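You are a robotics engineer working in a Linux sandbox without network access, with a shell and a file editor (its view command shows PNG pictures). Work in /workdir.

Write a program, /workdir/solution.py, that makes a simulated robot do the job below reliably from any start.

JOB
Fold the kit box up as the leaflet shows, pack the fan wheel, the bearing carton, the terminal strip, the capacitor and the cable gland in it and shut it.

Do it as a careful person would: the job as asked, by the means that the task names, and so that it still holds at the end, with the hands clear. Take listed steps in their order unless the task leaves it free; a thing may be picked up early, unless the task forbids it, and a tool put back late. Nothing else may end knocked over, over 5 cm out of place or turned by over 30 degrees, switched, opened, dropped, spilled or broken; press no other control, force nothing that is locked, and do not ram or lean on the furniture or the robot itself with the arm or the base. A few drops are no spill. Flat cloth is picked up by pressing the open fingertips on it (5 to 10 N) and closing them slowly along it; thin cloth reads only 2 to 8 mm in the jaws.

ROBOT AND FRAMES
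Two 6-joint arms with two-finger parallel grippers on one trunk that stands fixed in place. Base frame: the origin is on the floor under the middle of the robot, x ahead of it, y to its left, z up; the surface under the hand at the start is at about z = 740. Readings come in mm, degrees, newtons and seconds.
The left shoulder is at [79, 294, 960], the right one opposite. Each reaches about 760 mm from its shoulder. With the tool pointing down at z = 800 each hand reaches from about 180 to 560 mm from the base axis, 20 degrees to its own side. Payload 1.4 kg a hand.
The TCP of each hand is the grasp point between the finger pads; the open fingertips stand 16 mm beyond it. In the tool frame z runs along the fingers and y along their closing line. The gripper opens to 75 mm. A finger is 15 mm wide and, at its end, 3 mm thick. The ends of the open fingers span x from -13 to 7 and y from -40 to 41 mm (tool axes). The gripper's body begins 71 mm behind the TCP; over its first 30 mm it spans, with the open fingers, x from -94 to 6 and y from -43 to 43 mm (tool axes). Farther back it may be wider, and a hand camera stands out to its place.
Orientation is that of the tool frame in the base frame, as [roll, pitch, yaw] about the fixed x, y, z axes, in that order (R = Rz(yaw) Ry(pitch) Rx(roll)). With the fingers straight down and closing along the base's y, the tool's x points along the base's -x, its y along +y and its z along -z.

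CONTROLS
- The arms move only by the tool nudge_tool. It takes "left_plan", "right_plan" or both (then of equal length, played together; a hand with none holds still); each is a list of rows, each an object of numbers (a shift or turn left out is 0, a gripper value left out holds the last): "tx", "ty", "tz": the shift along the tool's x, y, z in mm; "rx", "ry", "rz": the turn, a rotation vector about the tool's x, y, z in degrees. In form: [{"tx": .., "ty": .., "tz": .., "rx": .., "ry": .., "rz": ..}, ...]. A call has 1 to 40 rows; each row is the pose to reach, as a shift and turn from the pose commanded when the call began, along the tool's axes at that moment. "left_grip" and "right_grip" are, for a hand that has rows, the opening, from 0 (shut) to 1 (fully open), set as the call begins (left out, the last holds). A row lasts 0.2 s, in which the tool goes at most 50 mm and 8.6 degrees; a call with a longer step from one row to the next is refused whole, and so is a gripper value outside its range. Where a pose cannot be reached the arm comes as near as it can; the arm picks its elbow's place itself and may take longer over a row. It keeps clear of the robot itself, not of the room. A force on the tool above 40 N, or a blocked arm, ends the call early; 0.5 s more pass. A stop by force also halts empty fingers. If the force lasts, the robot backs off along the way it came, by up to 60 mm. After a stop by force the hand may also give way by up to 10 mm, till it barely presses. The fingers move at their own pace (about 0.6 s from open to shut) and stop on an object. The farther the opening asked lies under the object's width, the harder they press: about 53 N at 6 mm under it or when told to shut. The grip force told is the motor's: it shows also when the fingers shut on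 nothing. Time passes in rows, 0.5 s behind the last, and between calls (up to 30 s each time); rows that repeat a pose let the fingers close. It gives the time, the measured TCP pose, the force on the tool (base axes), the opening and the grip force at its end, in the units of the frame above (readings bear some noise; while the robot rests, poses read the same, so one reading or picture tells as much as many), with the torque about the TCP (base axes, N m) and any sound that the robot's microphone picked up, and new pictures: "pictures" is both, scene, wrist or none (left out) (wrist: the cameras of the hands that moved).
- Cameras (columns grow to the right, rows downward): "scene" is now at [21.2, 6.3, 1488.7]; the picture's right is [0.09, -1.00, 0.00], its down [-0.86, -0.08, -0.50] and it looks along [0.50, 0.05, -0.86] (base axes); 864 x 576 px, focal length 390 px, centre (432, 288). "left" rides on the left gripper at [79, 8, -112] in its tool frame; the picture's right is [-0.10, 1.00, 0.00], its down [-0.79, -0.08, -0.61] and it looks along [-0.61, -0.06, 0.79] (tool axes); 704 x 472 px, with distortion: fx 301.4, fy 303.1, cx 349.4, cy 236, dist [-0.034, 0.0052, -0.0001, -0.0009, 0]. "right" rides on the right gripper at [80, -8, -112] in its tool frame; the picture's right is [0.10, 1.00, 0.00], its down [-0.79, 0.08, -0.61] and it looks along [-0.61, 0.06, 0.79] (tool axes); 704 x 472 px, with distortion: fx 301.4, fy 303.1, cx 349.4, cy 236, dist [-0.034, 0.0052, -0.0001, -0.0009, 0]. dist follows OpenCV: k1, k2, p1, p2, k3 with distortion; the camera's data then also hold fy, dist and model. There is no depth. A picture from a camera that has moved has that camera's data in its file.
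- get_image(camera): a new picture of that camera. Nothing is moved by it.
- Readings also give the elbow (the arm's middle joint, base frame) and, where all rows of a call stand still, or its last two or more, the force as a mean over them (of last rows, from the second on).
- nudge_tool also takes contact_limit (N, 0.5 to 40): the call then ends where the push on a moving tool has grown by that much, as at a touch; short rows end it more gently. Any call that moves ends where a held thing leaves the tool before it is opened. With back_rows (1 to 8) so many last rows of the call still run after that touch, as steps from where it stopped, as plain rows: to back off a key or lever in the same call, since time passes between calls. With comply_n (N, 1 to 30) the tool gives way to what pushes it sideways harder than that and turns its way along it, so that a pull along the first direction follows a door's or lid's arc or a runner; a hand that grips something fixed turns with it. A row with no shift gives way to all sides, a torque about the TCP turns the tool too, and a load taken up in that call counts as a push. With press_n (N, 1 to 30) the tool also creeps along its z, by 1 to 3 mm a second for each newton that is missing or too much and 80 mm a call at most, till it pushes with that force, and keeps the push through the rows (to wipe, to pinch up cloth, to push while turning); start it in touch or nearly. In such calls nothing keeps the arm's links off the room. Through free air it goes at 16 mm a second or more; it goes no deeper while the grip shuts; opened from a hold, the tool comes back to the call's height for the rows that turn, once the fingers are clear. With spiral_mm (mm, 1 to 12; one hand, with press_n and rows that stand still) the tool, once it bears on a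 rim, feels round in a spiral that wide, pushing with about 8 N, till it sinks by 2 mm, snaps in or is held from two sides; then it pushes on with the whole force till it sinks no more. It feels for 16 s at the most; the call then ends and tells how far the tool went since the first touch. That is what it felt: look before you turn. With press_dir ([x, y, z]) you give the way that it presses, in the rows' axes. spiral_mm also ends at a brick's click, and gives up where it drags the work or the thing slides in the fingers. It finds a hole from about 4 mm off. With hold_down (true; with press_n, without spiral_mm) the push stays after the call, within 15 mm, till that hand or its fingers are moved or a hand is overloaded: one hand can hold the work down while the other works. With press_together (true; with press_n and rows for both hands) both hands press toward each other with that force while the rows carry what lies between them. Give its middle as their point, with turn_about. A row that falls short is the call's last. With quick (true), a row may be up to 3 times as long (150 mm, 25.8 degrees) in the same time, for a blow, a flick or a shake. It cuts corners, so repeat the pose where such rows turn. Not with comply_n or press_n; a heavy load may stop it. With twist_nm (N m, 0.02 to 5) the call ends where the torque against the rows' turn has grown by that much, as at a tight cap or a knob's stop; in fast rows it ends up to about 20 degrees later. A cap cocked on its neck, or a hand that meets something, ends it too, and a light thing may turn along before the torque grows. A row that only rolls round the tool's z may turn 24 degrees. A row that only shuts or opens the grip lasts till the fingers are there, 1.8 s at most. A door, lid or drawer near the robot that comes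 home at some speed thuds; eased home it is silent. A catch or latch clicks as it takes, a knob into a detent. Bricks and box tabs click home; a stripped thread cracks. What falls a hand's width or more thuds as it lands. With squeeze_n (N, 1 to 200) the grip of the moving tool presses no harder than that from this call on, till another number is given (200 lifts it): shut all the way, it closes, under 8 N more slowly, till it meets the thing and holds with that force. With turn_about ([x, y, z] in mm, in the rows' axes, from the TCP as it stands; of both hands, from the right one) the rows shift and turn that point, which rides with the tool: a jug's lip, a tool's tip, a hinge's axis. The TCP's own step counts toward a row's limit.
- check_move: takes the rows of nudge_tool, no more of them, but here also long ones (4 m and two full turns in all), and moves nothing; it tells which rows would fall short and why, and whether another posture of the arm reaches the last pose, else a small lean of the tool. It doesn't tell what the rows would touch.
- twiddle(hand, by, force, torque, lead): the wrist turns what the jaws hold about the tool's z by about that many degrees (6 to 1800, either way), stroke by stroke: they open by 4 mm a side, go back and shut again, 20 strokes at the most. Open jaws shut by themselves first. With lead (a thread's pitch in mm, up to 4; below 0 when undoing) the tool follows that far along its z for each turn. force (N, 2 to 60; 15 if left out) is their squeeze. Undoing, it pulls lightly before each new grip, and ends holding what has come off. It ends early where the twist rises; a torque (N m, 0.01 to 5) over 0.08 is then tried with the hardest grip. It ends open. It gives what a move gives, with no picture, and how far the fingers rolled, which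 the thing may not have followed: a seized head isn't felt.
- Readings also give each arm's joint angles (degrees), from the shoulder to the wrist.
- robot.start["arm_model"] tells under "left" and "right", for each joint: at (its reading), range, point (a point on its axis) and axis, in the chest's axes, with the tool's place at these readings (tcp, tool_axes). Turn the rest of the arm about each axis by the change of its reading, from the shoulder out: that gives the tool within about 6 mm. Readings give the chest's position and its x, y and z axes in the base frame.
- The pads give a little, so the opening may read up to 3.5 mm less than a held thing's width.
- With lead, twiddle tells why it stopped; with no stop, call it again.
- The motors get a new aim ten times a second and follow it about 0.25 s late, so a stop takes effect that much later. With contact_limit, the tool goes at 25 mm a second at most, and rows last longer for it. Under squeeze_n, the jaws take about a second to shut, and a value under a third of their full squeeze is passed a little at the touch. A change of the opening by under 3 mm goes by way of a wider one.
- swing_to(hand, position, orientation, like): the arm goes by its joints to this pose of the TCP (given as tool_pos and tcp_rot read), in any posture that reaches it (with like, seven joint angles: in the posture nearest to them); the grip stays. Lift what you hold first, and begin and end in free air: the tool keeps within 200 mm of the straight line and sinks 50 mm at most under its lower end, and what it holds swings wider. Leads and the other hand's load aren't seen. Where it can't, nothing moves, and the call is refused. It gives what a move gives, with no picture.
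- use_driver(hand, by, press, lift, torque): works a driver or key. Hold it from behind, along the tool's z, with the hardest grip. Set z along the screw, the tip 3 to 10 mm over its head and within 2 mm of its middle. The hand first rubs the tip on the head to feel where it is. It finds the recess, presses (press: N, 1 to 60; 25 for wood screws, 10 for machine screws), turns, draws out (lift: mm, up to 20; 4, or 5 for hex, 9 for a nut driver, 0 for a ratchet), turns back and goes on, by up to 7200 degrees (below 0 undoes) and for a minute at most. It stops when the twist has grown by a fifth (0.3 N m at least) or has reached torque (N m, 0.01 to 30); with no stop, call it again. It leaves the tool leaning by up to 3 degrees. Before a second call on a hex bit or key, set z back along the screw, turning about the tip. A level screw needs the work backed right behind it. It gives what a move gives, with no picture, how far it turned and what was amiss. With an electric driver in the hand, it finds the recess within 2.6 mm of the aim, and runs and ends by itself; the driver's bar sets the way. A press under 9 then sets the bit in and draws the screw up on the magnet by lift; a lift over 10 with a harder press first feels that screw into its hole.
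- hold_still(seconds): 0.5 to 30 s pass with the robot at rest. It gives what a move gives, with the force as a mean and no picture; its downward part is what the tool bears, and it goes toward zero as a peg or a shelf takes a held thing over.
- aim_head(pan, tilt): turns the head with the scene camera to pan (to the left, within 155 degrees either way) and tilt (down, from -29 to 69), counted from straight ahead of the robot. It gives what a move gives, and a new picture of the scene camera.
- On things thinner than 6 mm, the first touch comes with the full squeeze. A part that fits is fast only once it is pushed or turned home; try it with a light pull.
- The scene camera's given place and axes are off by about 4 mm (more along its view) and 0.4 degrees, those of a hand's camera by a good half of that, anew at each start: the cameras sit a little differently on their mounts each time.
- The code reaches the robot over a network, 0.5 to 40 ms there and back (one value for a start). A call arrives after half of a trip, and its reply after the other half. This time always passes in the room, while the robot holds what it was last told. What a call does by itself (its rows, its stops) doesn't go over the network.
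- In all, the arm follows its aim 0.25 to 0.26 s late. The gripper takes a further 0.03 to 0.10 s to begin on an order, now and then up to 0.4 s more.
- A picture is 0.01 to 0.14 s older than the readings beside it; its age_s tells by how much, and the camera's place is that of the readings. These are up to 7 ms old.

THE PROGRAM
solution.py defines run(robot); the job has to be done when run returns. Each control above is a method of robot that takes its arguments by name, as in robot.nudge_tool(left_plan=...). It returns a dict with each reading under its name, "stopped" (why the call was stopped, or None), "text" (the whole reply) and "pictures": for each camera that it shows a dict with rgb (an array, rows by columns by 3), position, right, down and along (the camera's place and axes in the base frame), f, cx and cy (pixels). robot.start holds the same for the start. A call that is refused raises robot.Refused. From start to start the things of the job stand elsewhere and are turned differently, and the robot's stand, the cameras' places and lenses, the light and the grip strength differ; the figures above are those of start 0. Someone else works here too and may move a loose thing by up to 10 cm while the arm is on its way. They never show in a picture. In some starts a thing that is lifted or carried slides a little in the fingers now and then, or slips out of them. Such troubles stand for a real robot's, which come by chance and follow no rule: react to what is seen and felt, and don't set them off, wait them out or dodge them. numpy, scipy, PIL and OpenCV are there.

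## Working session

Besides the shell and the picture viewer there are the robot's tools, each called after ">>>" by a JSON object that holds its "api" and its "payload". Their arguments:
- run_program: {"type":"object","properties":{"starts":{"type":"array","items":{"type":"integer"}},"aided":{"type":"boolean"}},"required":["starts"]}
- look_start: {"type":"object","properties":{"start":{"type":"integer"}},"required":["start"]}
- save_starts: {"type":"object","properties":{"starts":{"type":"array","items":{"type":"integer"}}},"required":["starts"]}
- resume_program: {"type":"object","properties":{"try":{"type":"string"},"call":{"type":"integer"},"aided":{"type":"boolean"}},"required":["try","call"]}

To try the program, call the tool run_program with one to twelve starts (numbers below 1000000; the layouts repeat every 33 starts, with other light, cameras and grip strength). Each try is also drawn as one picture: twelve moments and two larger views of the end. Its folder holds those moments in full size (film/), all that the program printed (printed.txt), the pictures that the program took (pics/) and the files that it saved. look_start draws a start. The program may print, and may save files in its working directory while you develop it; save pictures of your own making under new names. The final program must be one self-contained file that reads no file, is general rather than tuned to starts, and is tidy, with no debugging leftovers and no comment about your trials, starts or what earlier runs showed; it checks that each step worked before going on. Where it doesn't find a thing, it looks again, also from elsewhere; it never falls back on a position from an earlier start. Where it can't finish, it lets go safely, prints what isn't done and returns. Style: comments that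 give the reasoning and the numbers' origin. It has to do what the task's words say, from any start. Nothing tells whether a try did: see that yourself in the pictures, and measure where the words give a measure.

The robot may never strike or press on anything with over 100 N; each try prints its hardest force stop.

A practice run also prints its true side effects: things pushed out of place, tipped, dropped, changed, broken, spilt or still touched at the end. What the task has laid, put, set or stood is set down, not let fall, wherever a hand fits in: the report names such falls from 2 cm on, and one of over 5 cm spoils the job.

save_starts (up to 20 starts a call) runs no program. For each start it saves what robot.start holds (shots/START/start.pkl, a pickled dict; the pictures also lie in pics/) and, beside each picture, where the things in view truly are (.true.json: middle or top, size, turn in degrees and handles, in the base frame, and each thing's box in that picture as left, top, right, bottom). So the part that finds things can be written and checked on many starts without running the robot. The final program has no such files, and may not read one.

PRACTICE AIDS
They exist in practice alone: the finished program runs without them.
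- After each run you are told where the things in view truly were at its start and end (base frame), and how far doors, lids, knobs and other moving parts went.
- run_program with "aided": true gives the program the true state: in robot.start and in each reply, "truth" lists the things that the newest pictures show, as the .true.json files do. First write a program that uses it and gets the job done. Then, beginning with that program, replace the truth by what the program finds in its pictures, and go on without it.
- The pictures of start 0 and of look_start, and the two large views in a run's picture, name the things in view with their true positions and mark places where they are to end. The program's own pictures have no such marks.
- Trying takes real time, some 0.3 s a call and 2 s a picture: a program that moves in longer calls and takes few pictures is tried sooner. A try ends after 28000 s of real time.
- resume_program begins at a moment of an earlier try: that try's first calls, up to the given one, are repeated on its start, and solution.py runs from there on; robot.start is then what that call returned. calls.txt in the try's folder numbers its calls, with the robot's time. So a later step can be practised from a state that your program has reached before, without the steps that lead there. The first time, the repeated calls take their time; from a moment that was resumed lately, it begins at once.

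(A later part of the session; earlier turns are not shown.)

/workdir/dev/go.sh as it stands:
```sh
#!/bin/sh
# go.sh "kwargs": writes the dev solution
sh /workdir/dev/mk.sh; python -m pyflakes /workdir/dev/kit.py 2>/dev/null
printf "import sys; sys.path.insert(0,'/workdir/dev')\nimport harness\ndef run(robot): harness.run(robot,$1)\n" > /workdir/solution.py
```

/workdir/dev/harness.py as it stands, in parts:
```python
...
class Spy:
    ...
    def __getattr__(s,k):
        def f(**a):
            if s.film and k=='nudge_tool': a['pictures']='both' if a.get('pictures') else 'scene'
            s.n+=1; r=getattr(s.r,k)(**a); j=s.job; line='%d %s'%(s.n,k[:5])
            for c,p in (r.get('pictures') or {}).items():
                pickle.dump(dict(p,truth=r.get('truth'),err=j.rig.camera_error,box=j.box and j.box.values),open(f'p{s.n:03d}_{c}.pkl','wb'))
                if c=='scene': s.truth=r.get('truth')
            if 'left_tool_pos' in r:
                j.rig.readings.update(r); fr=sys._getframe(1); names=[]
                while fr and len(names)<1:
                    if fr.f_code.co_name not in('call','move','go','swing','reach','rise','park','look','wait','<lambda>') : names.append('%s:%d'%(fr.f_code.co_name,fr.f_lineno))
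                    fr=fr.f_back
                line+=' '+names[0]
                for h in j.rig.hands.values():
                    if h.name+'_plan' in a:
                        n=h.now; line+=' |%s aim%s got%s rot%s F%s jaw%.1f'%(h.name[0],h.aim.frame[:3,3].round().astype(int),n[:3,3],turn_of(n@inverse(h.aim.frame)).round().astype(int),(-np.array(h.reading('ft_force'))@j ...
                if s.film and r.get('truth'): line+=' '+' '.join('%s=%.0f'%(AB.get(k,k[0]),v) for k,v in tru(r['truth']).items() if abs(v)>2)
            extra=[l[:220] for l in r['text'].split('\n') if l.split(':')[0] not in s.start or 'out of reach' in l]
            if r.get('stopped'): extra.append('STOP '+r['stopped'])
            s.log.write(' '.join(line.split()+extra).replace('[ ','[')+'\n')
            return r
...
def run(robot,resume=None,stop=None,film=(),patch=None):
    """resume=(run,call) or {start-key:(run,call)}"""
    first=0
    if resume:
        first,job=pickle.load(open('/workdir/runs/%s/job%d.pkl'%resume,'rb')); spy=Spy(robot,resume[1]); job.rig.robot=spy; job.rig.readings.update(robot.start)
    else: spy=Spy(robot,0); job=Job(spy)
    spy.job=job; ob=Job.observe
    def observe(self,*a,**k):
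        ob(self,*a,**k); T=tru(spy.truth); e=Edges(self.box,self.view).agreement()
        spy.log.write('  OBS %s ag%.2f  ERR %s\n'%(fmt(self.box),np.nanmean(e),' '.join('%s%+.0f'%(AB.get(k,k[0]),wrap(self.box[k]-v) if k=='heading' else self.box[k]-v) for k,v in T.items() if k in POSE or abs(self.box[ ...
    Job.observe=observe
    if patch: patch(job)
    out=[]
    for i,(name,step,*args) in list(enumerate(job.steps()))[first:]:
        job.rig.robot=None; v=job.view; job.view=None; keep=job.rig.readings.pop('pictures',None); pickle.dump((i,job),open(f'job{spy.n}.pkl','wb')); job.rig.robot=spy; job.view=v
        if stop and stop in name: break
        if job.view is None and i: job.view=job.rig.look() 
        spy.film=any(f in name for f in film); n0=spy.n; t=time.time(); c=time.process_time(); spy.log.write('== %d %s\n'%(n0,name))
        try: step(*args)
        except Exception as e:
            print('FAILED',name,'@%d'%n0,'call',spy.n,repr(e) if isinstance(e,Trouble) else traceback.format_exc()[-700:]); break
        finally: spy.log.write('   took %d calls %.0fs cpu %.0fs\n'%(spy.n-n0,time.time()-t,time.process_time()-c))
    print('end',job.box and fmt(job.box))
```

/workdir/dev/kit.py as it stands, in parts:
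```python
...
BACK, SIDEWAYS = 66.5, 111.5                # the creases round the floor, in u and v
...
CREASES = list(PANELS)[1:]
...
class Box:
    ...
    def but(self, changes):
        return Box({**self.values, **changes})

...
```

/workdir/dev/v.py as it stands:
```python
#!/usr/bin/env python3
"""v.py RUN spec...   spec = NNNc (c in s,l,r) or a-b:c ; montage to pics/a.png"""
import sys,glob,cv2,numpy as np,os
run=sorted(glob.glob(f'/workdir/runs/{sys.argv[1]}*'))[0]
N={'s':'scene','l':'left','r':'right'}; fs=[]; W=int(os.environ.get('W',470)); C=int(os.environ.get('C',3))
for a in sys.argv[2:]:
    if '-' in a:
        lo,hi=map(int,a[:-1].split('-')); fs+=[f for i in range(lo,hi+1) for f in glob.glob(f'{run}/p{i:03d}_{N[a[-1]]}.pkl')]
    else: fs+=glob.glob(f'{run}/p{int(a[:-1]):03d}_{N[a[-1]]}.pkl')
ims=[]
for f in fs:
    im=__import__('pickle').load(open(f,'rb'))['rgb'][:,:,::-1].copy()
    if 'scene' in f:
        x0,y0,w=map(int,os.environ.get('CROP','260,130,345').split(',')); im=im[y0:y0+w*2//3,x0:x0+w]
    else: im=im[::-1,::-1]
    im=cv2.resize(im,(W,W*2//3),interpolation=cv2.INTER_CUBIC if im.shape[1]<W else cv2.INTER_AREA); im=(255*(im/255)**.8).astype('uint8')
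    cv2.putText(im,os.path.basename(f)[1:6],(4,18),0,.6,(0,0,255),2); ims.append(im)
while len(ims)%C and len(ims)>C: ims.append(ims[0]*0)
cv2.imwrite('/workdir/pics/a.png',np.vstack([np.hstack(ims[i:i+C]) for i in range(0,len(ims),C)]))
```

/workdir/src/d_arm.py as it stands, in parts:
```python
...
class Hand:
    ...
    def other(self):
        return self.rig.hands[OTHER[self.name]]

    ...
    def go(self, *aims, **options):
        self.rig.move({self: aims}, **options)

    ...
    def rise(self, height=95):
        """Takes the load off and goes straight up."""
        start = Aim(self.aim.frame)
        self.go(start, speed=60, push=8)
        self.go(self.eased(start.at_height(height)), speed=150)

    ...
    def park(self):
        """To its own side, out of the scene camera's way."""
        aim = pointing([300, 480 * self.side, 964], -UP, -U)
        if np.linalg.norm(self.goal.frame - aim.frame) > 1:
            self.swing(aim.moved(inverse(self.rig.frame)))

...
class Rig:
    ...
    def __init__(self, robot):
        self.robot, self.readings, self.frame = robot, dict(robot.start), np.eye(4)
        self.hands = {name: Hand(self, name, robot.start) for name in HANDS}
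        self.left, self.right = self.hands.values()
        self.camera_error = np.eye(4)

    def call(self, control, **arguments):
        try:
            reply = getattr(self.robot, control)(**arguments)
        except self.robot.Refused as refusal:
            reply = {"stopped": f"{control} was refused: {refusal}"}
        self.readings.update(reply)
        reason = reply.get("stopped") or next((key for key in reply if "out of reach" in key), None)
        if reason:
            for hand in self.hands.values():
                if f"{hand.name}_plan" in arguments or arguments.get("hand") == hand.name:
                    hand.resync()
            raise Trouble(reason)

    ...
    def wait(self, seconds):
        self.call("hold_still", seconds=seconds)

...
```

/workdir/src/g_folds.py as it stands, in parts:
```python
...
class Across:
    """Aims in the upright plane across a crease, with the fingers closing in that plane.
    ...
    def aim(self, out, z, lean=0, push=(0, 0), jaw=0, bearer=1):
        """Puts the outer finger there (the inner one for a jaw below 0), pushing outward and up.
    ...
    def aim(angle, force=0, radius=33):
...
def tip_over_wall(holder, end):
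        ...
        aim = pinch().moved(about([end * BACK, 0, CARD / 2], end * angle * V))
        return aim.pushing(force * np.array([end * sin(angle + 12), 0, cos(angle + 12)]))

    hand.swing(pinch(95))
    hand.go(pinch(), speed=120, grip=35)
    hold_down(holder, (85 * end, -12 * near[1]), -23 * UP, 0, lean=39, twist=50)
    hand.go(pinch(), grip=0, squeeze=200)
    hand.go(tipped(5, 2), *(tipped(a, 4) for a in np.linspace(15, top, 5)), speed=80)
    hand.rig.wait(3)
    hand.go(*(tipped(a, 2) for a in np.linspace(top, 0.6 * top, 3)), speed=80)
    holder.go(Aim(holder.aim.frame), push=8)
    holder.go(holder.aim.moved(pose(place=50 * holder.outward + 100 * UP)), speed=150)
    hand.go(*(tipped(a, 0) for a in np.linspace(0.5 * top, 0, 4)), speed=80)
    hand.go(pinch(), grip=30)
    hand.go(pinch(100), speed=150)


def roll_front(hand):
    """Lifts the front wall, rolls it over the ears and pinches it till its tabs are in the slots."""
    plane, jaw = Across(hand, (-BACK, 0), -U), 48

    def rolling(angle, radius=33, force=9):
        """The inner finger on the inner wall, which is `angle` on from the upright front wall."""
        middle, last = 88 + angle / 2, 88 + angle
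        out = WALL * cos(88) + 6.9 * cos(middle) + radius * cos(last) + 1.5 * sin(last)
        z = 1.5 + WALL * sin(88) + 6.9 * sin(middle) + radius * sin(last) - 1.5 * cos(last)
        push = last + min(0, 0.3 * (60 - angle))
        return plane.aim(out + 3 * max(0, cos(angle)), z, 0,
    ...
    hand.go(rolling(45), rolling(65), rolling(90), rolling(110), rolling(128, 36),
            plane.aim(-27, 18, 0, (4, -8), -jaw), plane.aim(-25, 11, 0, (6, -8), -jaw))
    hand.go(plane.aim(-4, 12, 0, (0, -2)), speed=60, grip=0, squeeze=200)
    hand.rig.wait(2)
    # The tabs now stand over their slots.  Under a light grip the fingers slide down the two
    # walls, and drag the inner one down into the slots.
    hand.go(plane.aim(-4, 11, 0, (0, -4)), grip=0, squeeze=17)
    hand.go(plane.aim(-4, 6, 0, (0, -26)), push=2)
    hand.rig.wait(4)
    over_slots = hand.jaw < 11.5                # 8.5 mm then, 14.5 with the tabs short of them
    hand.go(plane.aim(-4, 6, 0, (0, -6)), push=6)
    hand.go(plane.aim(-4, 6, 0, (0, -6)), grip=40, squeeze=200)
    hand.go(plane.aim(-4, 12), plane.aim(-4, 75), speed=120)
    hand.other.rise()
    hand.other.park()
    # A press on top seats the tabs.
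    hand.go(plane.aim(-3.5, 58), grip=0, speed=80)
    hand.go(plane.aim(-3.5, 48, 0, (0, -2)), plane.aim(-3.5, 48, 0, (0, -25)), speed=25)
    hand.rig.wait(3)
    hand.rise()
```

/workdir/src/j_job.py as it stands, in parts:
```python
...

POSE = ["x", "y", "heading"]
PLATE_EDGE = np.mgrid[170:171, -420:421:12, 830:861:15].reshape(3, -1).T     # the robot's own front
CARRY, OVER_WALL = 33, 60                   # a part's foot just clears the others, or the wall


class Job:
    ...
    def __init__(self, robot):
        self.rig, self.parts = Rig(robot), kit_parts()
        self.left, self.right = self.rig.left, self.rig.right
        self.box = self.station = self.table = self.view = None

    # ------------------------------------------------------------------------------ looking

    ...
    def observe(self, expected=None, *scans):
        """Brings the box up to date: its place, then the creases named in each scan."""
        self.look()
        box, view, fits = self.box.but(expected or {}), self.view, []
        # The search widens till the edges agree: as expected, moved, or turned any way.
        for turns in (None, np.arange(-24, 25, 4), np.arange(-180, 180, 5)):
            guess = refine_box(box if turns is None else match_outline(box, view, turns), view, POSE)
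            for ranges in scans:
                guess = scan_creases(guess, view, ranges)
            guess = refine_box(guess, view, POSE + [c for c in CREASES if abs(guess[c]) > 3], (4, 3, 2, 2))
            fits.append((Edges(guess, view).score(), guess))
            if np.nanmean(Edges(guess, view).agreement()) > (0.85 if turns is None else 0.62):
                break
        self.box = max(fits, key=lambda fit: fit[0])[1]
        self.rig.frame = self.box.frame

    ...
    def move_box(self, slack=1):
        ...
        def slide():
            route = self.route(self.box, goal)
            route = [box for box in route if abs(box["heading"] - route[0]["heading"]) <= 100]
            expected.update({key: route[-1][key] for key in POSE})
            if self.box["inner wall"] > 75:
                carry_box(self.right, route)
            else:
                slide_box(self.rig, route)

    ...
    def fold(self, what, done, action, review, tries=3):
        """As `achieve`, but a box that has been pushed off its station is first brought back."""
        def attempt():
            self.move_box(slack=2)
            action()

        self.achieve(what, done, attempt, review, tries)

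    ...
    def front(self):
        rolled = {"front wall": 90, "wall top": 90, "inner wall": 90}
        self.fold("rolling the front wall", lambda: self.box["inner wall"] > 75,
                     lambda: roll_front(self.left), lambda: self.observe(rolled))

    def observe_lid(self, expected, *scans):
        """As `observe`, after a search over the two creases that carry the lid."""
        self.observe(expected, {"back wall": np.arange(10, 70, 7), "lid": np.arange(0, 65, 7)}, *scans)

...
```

```bash
cd /workdir; cat > dev/k.sh <<'E'
#!/bin/sh
# k.sh DIR from to [width] [strip-regex]: compact log
awk -v a=$2 -v b=$3 '{ if ($1 ~ /^[0-9]+$/) n=$1; if ($1=="==") n=$2; if (n>=a && n<=b && $1!="took" && (($2!="swing" && $2!="get_i" && $2!="hold_") || /STOP|sound|click/)) print }' /workdir/runs/$1/log.txt | sed -E "s/ nudge / /; s/\.([] ])/\1/g; s/rot\[[-01 ]*\] //g; s/ [lr][bf]e=[0-9]*//g; s/ [lr]s=(8[5-9]|9[0-2])//g; s/the force on the tool passed.*/40N/; s/approached as far as the arm can//; s/${5:-@@}//g" | cut -c1-${4:-170}
E
sh dev/k.sh 083_start2 224 242 150 ' [xyh]=[-0-9]*'; grep -E "^==|OBS" runs/083_start2/log.txt | sed -E 's/ [lr][bf]e=[0-9]*//g' | cut -c1-150; grep -o -i -E "(sound|heard|click).{0,80}" runs/083_start2/log.txt | head -3
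```

```text
224 roll_front:1263 |l aim[-104 0 79] got[-89.8 0.8 84.7] rot[1 -4 0] F[3 2 0] jaw0.1 iw=7 wt=8 fw=69 rs=84 left joints allow a turn about the tool's 
225 roll_front:1266 |l aim[-82 0 84] got[-68.9 0.4 83.2] rot[0 -3 0] F[6 0 0] jaw47.3 iw=12 wt=15 fw=92 rs=84 left joints allow a turn about the tool'
226 roll_front:1268 |l aim[-66 0 11] got[-71.7 -0.4 11.9] rot[0 2 0] F[-5 0 -8] jaw48.1 fw=89 wt=98 iw=60 left joints allow a turn about the tool's z 
227 roll_front:1270 |l aim[-62 0 12] got[-61.8 -0.2 13.6] F[1 0 0] jaw8.4 iw=112 fw=90 wt=68 left joints allow a turn about the tool's z of: [50.0, -7
229 roll_front:1274 |l aim[-62 0 11] got[-62 0.1 13.3] F[0 0 -5] jaw9.0 iw=112 fw=90 wt=68 left joints allow a turn about the tool's z of: [40.0, -70.
230 roll_front:1275 |l aim[-62 0 6] got[-63.7 -2.2 8 ] F[-2 0 -26] jaw8.8 iw=100 fw=90 wt=80 left joints allow a turn about the tool's z of: [40.0, -7
232 roll_front:1278 |l aim[-62 0 6] got[-62 -0.1 11.5] F[2 2 -6] jaw8.8 iw=100 fw=90 wt=80 left joints allow a turn about the tool's z of: [40.0, -70.
233 roll_front:1279 |l aim[-62 0 6] got[-65.2 -1.1 2 ] F[0 0 -4] jaw39.8 fw=89 iw=99 wt=80 left_mean force: [0.24, 0.47, 4.37] right_mean force: [-1.6
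234 roll_front:1280 |l aim[-62 0 75] got[-64.5 -2.3 71.4] F[-1 -1 0] jaw39.8 wt=80 iw=99 fw=89 left joints allow a turn about the tool's z of: [160.0,
235 roll_front:1281 |r aim[40 0 3] got[38.8 -2.8 6.4] F[-1 1 -5] jaw11.6 wt=80 iw=99 fw=89 right joints allow a turn about the tool's z of: [190.0, -5
236 roll_front:1281 |r aim[40 0 95] got[41 -3.8 91.3] F[1 0 1] jaw11.7 wt=80 iw=99 fw=89 right joints allow a turn about the tool's z of: [190.0, -50.
238 roll_front:1284 |l aim[-63 0 58] got[-62.2 0.8 60.7] F[1 0 0] jaw0.0 wt=80 iw=99 fw=89 left joints allow a turn about the tool's z of: [160.0, -70
239 roll_front:1285 |l aim[-63 0 48] got[-64.7 -1.6 44.5] F[0 0 -26] jaw0.0 wt=81 iw=98 fw=90 left joints allow a turn about the tool's z of: [160.0, 
241 roll_front:1287 |l aim[-63 0 48] got[-62.3 -1.3 49.5] F[-1 -1 -1] jaw0.0 wt=81 iw=98 fw=89 left joints allow a turn about the tool's z of: [160.0,
242 roll_front:1287 |l aim[-63 0 95] got[-64.2 -2 93.7] F[1 0 0] jaw0.0 wt=81 iw=98 fw=89 left joints allow a turn about the tool's z of: [160.0, -70.
== 218 roll the front wall over
  OBS (378,-14,-86) fw=87 wt=89 iw=88 ls=92 rs=84 ag0.92  ERR x+5 y+10 h-0
== 244 bend the back wall
  OBS (378,-18,-86) fw=87 wt=89 iw=89 bw=18 ls=92 rs=84 ag0.90  ERR x+6 y+9 h+1
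== 261 turn the box back
  OBS (348,7,-1) fw=85 wt=95 iw=88 bw=18 ls=91 rs=90 ag0.87  ERR x+6 y+10 h-0
== 269 raise the back wall and the lid
  OBS (346,6,-1) fw=88 wt=101 iw=86 bw=32 l=45 ls=91 rs=91 ag0.95  ERR x+4 y+10 h-0 rw-11 lfe-5
== 288 fold in the left wing
  OBS (342,8,2) fw=87 wt=107 iw=82 bw=28 l=41 ls=91 lw=85 rs=91 ag0.95  ERR x+4 y+10 h+0 rw-11 lfe-8
== 306 fold in the right wing
  OBS (337,8,-1) fw=86 wt=113 iw=76 bw=27 l=40 ls=91 lw=86 rs=91 rw=85 ag0.96  ERR x+5 y+10 h+1 lfe-9
== 324 fold the flap
  OBS (337,8,-1) fw=86 wt=119 iw=68 bw=25 l=42 f=61 ls=91 lw=86 rs=91 rw=86 ag0.96  ERR x+4 y+10 h+1 lfe-9
heard: click, click
```

```bash
cd /workdir; grep -n "heard" runs/083_start2/log.txt | cut -c1-40; sed -i "s/if l.split(':')\[0\] not in s.start or 'out of reach' in l\]/if l.split(':')[0] not in r or 'heard' in l or 'out of reach' in l]/" dev/harness.py; sed -i -E 's/ (left|right)(_mean force: \[[^]]*\]| joints allow[^[]*\[[^]]*\])//g' runs/083_start2/log.txt; sh dev/k.sh 083_start2 246 342 130 ' ([xyh]|wt|iw|fw)=[-0-9]*' | grep -v -E "hold_down|OBS"; CROP=300,170,260 python dev/v.py 083_start2 260s 287s 305s 323s 340-345s
```

```text
14:230 nudge roll_front:1275 |l aim[-62 
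246 tip_over_wall:1234 |l aim[-25 -112 20] got[-26.1 -112.9 19.7] F[2 1 0] jaw35.0
250 tip_over_wall:1236 |l aim[-25 -112 20] got[-25.1 -112.6 20.3] F[1 0 -1] jaw2.2
251 tip_over_wall:1237 |l aim[14 -112 78] got[14.8 -112.4 81.3] F[5 1 2] jaw2.2 bw=44
253 tip_over_wall:1239 |l aim[-7 -112 59] got[-6 -111.4 62.7] F[1 0 0] jaw2.2 bw=27
254 tip_over_wall:1240 |r aim[85 12 3] got[84.5 10.4 6.8] F[0 0 0] jaw0.3 bw=27
255 tip_over_wall:1241 |r aim[135 12 103] got[133.3 11 98.9] F[2 -1 1] jaw0.3 bw=24
256 tip_over_wall:1242 |l aim[-25 -112 20] got[-23.1 -112.5 20.8] F[-1 0 0] jaw2.2 bw=19
257 tip_over_wall:1243 |l aim[-25 -112 20] got[-23.2 -112.6 20.9] F[1 0 -1] jaw30.2 bw=18
258 tip_over_wall:1244 |l aim[-73 -112 84] got[-73.2 -113.3 82.5] F[-1 0 0] jaw30.2 bw=18
== 261 turn the box back
263 carry_box:1399 |r aim[-63 0 24] got[-67.3 -2.1 27.6] F[-1 0 -1] jaw35.9
264 carry_box:1400 |r aim[-63 0 24] got[-66.7 -2.2 26.7] F[1 0 0] jaw8.6
265 carry_box:1403 |r aim[-29 -94 25] got[-30.6 -93.2 26.5] F[0 0 -2] jaw8.6
266 carry_box:1405 |r aim[-29 -94 25] got[-28.9 -94.1 25.4] F[1 0 0] jaw33.7
267 carry_box:1406 |r aim[-14 -95 83] got[-11.7 -95.7 77.5] F[1 -1 0] jaw33.7
== 269 raise the back wall and the lid
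274 pinch:1329 |r aim[170 -164 55] got[170.1 -161.7 57.7] F[0 0 -1] jaw39.9 bw=18
275 pinch:1330 |r aim[169 -127 34] got[172.1 -128.2 35.6] F[0 0 0] jaw39.9 bw=18
276 pinch:1331 |r aim[169 -127 34] got[170.6 -126.1 38.1] F[-1 0 -1] jaw2.0 rw=27 bw=12
277 raise_lid:1356 |r aim[58 -125 109] got[58.8 -125.6 112.2] F[-3 1 2] jaw2.0 rw=26 bw=86
279 raise_lid:1359 |r aim[96 -125 84] got[95.2 -126.4 84 ] F[0 2 -5] jaw2.0 rw=27 bw=24
281 unpinch:1338 |r aim[106 -125 95] got[106.1 -125.9 97 ] F[-1 0 1] jaw2.0 rw=26 bw=41
282 unpinch:1339 |r aim[106 -125 95] got[105.6 -125.9 96.6] F[0 -1 0] jaw30.2 rw=11 bw=43
283 unpinch:1340 |r aim[83 -178 112] got[82.3 -178 110.5] F[0 0 2] jaw30.2 rw=11 bw=43
285 unpinch:1342 |l aim[-20 -45 3] got[-19.1 -45.7 6.5] F[1 -1 -1] jaw30.1 bw=43
286 unpinch:1342 |l aim[-20 -45 100] got[-22.7 -44.1 95.8] F[0 0 0] jaw30.1 l=35 bw=43
== 288 fold in the left wing
293 pinch:1329 |l aim[118 158 151] got[119 157.2 153.7] F[1 1 0] jaw50.1 bw=43
294 pinch:1330 |l aim[122 127 106] got[122.7 127.3 109.7] F[1 -1 0] jaw50.1 bw=43
295 pinch:1331 |l aim[122 127 106] got[116.2 126.2 106.6] F[1 -1 0] jaw2.2 lw=24 bw=38
296 fold_wing:1375 |l aim[71 90 120] got[58.6 98.6 120.7] rot[3 4 -3] F[4 -7 0] jaw2.0 lw=141 l=32 f=-17
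298 fold_wing:1379 |l aim[62 100 119] got[56.8 108.8 112.7] rot[1 2 1] F[-1 -2 1] jaw2.2 lw=106 l=46
299 unpinch:1338 |l aim[100 108 110] got[93.4 115 107.2] rot[0 2 2] F[2 -3 0] jaw2.2 lw=86 l=43
300 unpinch:1339 |l aim[100 108 110] got[98.1 111.9 109.1] F[1 0 0] jaw29.9 lw=83 l=36
301 unpinch:1340 |l aim[72 109 163] got[71.4 109.5 160.6] F[0 0 0] jaw29.9 lw=83 f=-5 bw=34
303 unpinch:1342 |r aim[-25 -62 3] got[-28.3 -64.2 6 ] F[1 2 -5] jaw12.1 bw=34 rw=11
304 unpinch:1342 |r aim[-25 -62 100] got[-27.6 -63.9 97.7] F[1 0 -1] jaw12.2 rw=11 bw=34 l=36
== 306 fold in the right wing
311 pinch:1329 |r aim[140 -158 144] got[140.5 -157 145.1] F[1 0 1] jaw50.3 rw=11 bw=34 lw=83
312 pinch:1330 |r aim[137 -127 99] got[138.3 -128.6 102.1] F[-1 1 0] jaw50.3 rw=11 bw=34
313 pinch:1331 |r aim[137 -127 99] got[134 -125.8 101.6] F[1 -1 -1] jaw2.1 rw=25 bw=28
314 fold_wing:1375 |r aim[71 -90 120] got[59.8 -95 121 ] rot[-3 3 4] F[5 3 -1] jaw2.1 rw=141 l=36 f=-13
316 fold_wing:1379 |r aim[62 -100 119] got[56.3 -106 114.7] F[1 1 -1] jaw2.2 rw=106 l=48
317 unpinch:1338 |r aim[116 -108 106] got[108.1 -113.3 105.7] rot[0 2 -2] F[3 2 0] jaw2.2 rw=87 l=40
318 unpinch:1339 |r aim[116 -108 106] got[112.9 -110 106.3] F[-1 0 -1] jaw30.0 rw=84 l=36
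319 unpinch:1340 |r aim[97 -109 163] got[94.2 -110.2 159.1] F[-1 0 1] jaw30.0 rw=84 f=-5 bw=33
321 unpinch:1342 |l aim[-25 62 3] got[-26.7 64.3 5.5] F[2 -1 -3] jaw12.1 bw=33 lw=83
322 unpinch:1342 |l aim[-25 62 100] got[-25.7 62.6 97.1] F[0 -1 1] jaw11.9 lw=83 bw=33 l=36
== 324 fold the flap
329 pinch:1329 |r aim[144 -66 191] got[142.5 -62.5 193.1] F[0 0 0] jaw49.9 f=-5 rw=84 bw=33
330 pinch:1330 |r aim[159 -66 149] got[158.6 -64.5 151.5] F[1 1 0] jaw49.9 f=-5 rw=84 l=36
331 pinch:1331 |r aim[159 -66 149] got[154.8 -65.2 148.1] F[-1 0 -2] jaw2.1 f=42 rw=84 l=39
332 fold_flap:1388 |r aim[146 -66 140] got[144.6 -65.9 137.8] F[2 -1 0] jaw2.1 f=104 rw=84 l=36
334 fold_flap:1391 |r aim[130 -66 152] got[131 -65.4 150.4] F[1 1 0] jaw2.1 f=84 rw=84 l=36
335 unpinch:1338 |r aim[145 -66 147] got[146.1 -65.4 150.4] F[1 1 0] jaw2.1 f=62 rw=84 l=34
336 unpinch:1339 |r aim[145 -66 147] got[145.7 -65.8 149.9] F[-1 -1 0] jaw30.1 f=61 rw=84 l=34
337 unpinch:1340 |r aim[109 -66 194] got[109.3 -64.8 191.5] F[0 0 0] jaw30.1 f=61 rw=84 bw=33
339 unpinch:1342 |l aim[-25 62 3] got[-27.5 62.7 5.3] F[2 -4 -6] jaw11.9 bw=33 lw=83
340 unpinch:1342 |l aim[-25 62 100] got[-25.6 62.8 96.4] F[-1 0 0] jaw11.9 lw=83 bw=33 l=33
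```

View /workdir/pics/a.png

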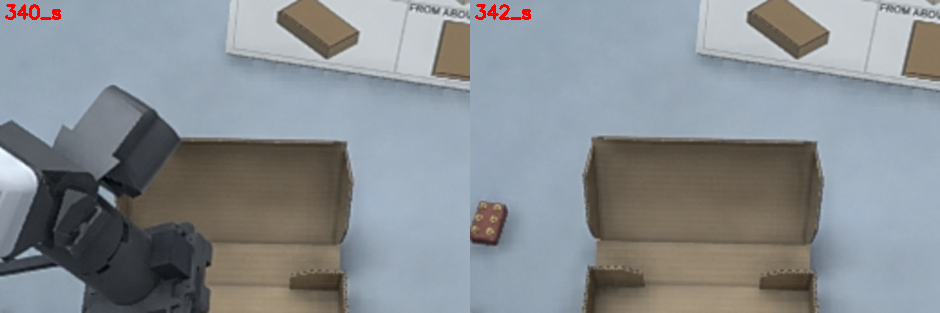

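```bash
cd /workdir; python - <<'E'
p='src/g_folds.py'; s=open(p).read()
s=s.replace("    over_slots = hand.jaw < 11.5                # 8.5 mm then, 14.5 with the tabs short of them\n","")
s=s.replace("    hand.rig.wait(4)\n    hand.go(plane.aim(-4, 6","    hand.rig.wait(3)\n    hand.go(plane.aim(-4, 6")
a=s.index("    hand.other.park()\n    # A press on top")
s=s[:a]+'''    if hand.rig.clicks < clicks + 2:            # one for each tab; a press on top may yet seat them
        hand.other.park()
        hand.go(plane.aim(-3.5, 75), grip=0)
        hand.go(plane.aim(-3.5, 50, 0, (0, -2)), plane.aim(-3.5, 48, 0, (0, -22)), speed=40)
        hand.rise()


'''
s=s.replace("    plane, jaw = Across(hand, (-BACK, 0), -U), 48","    plane, jaw, clicks = Across(hand, (-BACK, 0), -U), 48, hand.rig.clicks")
open(p,'w').write(s)
p='src/d_arm.py'; s=open(p).read()
s=s.replace("        self.camera_error = np.eye(4)\n","        self.camera_error, self.clicks = np.eye(4), 0\n")
s=s.replace("        self.readings.update(reply)\n","        self.readings.update(reply)\n        self.clicks += reply.get(\"text\", \"\").count(\"click\")\n")
open(p,'w').write(s)
p='src/j_job.py'; s=open(p).read()
s=s.replace("POSE + [c for c in CREASES if abs(guess[c]) > 3], (4, 3, 2, 2))","POSE + loose(guess), (4, 3, 2, 2))")
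s=s.replace('''        box, view, fits = self.box.but(expected or {}), self.view, []
''','''        box, view, fits = self.box.but(expected or {}), self.view, []

        def loose(box):
            return [name for name in CREASES if abs(box[name]) > 3 and not (self.locked and name in TRAY)]

''')
s=s.replace("self.table = self.view = None\n","self.table = self.view = None\n        self.locked = False\n")
a=s.index('        rolled = {"front wall"'); b=s.index('    def observe_lid')
s=s[:a]+'''        # Locked, the three creases make 268 degrees; a wall that has sprung out again has 230.
        self.fold("rolling the front wall",
                  lambda: self.box["front wall"] + self.box["wall top"] + self.box["inner wall"] > 255,
                  lambda: roll_front(self.left),
                  lambda: self.observe(TRAY, {"front wall": (20, 45, 70, 86), "wall top": (5, 40, 63),
                                              "inner wall": (5, 40, 80)}))
        self.box, self.locked = self.box.but(TRAY), True

'''+s[b:]
s=s.replace('if self.box["inner wall"] > 75:','if self.locked:')
s=s.replace('POSE = ["x", "y", "heading"]\n','''POSE = ["x", "y", "heading"]
TRAY = {"front wall": 89.5, "wall top": 80, "inner wall": 99, "left side": 89, "right side": 89,
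        "left front ear": 89.5, "right front ear": 89.5}    # as the locked tabs hold them
''')
open(p,'w').write(s)
p='dev/harness.py'; s=open(p).read()
s=s.replace("job.rig.readings.update(robot.start)\n","job.rig.readings.update(robot.start); job.rig.clicks=0\n",1)
s=s.replace("    else: spy=Spy(robot,0)","    if resume and not hasattr(job,'locked'): job.locked=True; job.box=job.box.but(TRAY)\n    if not resume: spy=Spy(robot,0)")
open(p,'w').write(s)
E
ls runs/083_start2/*.pkl | grep job | tail -2;  sh dev/go.sh "resume=('083_start2',342),film=('pack','shut the')"
```

```text
runs/083_start2/job324.pkl
runs/083_start2/job342.pkl
```

>>> {"api": "resume_program", "payload": {"try": "083_start2", "call": 342, "aided": true}}

```text
start 2: the program ran to its end; ended at 780 s after 82 calls; force stops 0; side effects: none; picture: runs/084_start2/film.png
truly, at the start (base frame, mm): kit box middle [417.0, -13.0, 741.0], turned -98.0 degrees; fan wheel middle [566.0, -423.0, 749.0], turned -169.0 degrees; kit box inside top [418.0, -13.0, 743.0], turned -98.0 degrees; bearing carton middle [265.0, 294.0, 748.0], turned 178.0 degrees; terminal strip middle [558.0, 206.0, 751.0], turned -131.0 degrees; capacitor middle [339.0, 214.0, 749.0], turned 88.0 degrees; cable gland middle [454.0, -399.0, 751.0], turned 80.0 degrees; kit box right front ear middle [307.0, -133.0, 741.0], turned to -0.0 degrees (shut 90.0, open 0.0); kit box left front ear middle [344.0, 132.0, 741.0], turned to -0.0 degrees (shut 90.0, open 0.0); kit box right side middle [398.0, -146.0, 741.0], turned to 0.0 degrees (shut 90.0, open 0.0); kit box front wall middle [328.0, -1.0, 741.0], turned to -0.0 degrees (shut 90.0, open 0.0); kit box wall top middle [303.0, 3.0, 741.0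], turned to -0.0 degrees (shut 90.0, open 0.0); kit box inner wall middle [277.0, 6.0, 741.0], turned to -0.0 degrees (shut 90.0, open 0.0); kit box left side middle [435.0, 120.0, 741.0], turned to 0.0 degrees (shut 90.0, open 0.0); kit box right back ear middle [486.0, -158.0, 741.0], turned to 0.0 degrees (shut 90.0, open 0.0); kit box left back ear middle [523.0, 108.0, 741.0], turned to 0.0 degrees (shut 90.0, open 0.0)
truly, at the end (base frame, mm): kit box middle [370.0, -20.0, 741.0], turned -179.0 degrees; fan wheel middle [308.0, -15.0, 752.0], turned 104.0 degrees; kit box inside top [370.0, -21.0, 743.0], turned -179.0 degrees; bearing carton middle [373.0, 1.0, 751.0], turned -87.0 degrees; terminal strip middle [441.0, 14.0, 754.0], turned 2.0 degrees; capacitor middle [439.0, -32.0, 752.0], turned 3.0 degrees; cable gland middle [372.0, -54.0, 754.0], turned 84.0 degrees; kit box lid flap middle [371.0, -108.0, 905.0], turned to 72.5 degrees (shut 90.0, open 0.0); kit box lid middle [371.0, -121.0, 837.0], turned to 37.1 degrees (shut 90.0, open 0.0); kit box right lid wing middle [257.0, -106.0, 841.0], turned to 67.4 degrees (shut 90.0, open 0.0)
truly, parts that move: kit box right front ear turns from 90 (shut) to 0 (open) degrees: -0 at the start, -0 to 111.5 on the way, 89.9 at the end; kit box left front ear turns from 90 (shut) to 0 (open) degrees: -0 at the start, -0 to 103.1 on the way, 89.6 at the end; kit box right side turns from 90 (shut) to 0 (open) degrees: 0 at the start, 0 to 90.1 on the way, 88.5 at the end; kit box front wall turns from 90 (shut) to 0 (open) degrees: -0 at the start, -0 to 92.2 on the way, 89.5 at the end; kit box wall top turns from 90 (shut) to 0 (open) degrees: -0 at the start, -0 to 97.7 on the way, 79.2 at the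 end; kit box inner wall turns from 90 (shut) to 0 (open) degrees: -0 at the start, -0 to 111.7 on the way, 99.7 at the end; kit box left side turns from 90 (shut) to 0 (open) degrees: 0 at the start, 0 to 88.7 on the way, 88.6 at the end; kit box right back ear turns from 90 (shut) to 0 (open) degrees: 0 at the start, 0 to 97.3 on the way, 90.5 at the end
end (373,-76,-89) fw=90 wt=80 iw=99 bw=94 l=91 f=86 ls=89 lfe=90 lbe=93 lw=90 rs=89 rfe=90 rbe=90 rw=90
```

```bash
cd /workdir; grep -E "^==|OBS" runs/084_start2/log.txt | sed -E 's/ [lr][bf]e=[0-9]*//g; s/fw=.* bw/bw/' | cut -c1-150 | tail -7; sh dev/k.sh 084_start2 404 430 230 ' (wt|iw|fw)=[-0-9]*' | sed 's/jaw[0-9.]* //g'; CROP=300,190,260 python dev/v.py 084_start2 390-396s 411-423s; 
```

```text
  OBS (331,-2,-3) bw=27 l=42 f=58 ls=89 lw=86 rs=89 rw=85 ag0.87  ERR x+3 y+10 h+0
== 387 pack the cable gland
  OBS (343,-27,-9) bw=26 l=33 f=60 ls=89 lw=87 rs=89 rw=69 ag0.85  ERR x+3 y+10 h-0
== 398 turn the lid to the right hand
  OBS (373,-27,-89) bw=35 l=26 f=67 ls=89 lw=91 rs=89 rw=66 ag0.84  ERR x+3 y+11 h+0 f+18 lw+8
== 406 shut the lid
  OBS (373,-76,-89) bw=94 l=91 f=86 ls=89 lw=90 rs=89 rw=90 ag0.34  ERR x+3 y-56 h+0 f+14 l+53 rw+23
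404 carry_box:1405 |r aim[6 71 83] got[4.2 69.3 78.8] F[0 0 1] jaw33.8
  OBS (373,-27,-89) bw=35 l=26 f=67 lw=91 rw=66 ag0.84  ERR x+3 y+11 h+0 f+18 lw+8
== 406 shut the lid
408 lower_lid:1421 |l aim[-69 0 28] got[-68.7 -1.3 29.4] F[2 2 -1] x=370 y=-38 h=-89 bw=34
410 lower_lid:1423 |r aim[169 0 64] got[170.1 -2.1 64.9] F[0 0 0] x=370 y=-38 h=-89 l=28 f=50 bw=34 rw=68
411 lower_lid:1424 |l aim[-69 0 28] got[-64.1 0.7 31.7] F[6 1 -2] |r aim[59 0 64] got[58.5 -0.6 67.8] F[-7 -1 1] x=369 y=-40 h=-90 bw=91 l=39
412 lower_lid:1427 |l aim[-69 0 28] got[-71.1 1.4 31 ] F[4 0 -1] |r aim[44 0 53] got[47.1 1.1 65.4] rot[-1 3 0] F[-8 1 -9] x=371 y=-33 h=-89 l=44 bw=91 f=50
413 both:1451 |l aim[-100 0 120] got[-102.8 0.3 117.5] F[0 1 0] |r aim[48 0 54] got[44.9 3 63.7] rot[1 2 0] F[0 0 -5] x=371 y=-29 h=-89 l=44 bw=91 f=50 lw=83
414 both:1451 |l aim[-38 0 80] got[-54.8 1.3 90.7] rot[0 2 0] F[5 -2 -8] |r aim[48 0 54] got[51.5 1.9 65.1] F[-6 2 -3] x=371 y=-29 h=-89 f=124 l=51 bw=82
415 both:1451 |l aim[-25 0 74] got[-50.6 0.7 91 ] rot[-1 3 0] F[14 -2 -10] |r aim[48 0 54] got[51.2 2 65.7] rot[-1 2 0] F[-13 1 -4] x=371 y=-29 h=-89 f=123 l=52 bw=80
416 both:1451 |l aim[-27 0 57] got[-42.8 1.1 84.1] F[15 -2 -15] |r aim[48 0 54] got[51.4 2.1 65.7] rot[0 2 0] F[-14 1 -2] x=371 y=-29 h=-89 f=133 l=52 bw=80
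417 both:1451 |l aim[-29 0 53] got[-55.5 0.6 86 ] rot[-2 1 0] F[17 3 -23] |r aim[48 0 54] got[51.5 2.5 65.3] rot[0 2 0] F[-10 1 0] x=371 y=-30 h=-89 f=118 l=53 bw=80
418 both:1451 |l aim[-70 0 63] got[-74.7 -1.2 60.4] F[1 0 -1] |r aim[48 0 54] got[50.1 2.4 63.8] F[-2 -1 -2] x=371 y=-29 h=-89 l=54 bw=81 f=97
419 both:1451 |l aim[-69 0 43] got[-74.8 -3.8 26.3] rot[-1 2 0] F[2 0 -2] |r aim[48 0 54] got[36.6 2.3 65.9] rot[1 4 1] F[-2 0 -1] x=370 y=-20 h=-89 l=54 bw=81 f=121
421 both:1451 |l aim[-70 0 109] got[-72.6 -0.6 105 ] F[1 0 0] |r aim[73 0 79] got[71 -2.3 78.5] F[-1 0 -1] x=370 y=-20 h=-89 l=45 bw=67 f=72 rw=67
  OBS (373,-76,-89) bw=94 l=91 f=86 lw=90 rw=90 ag0.34  ERR x+3 y-56 h+0 f+14 l+53 rw+23
```

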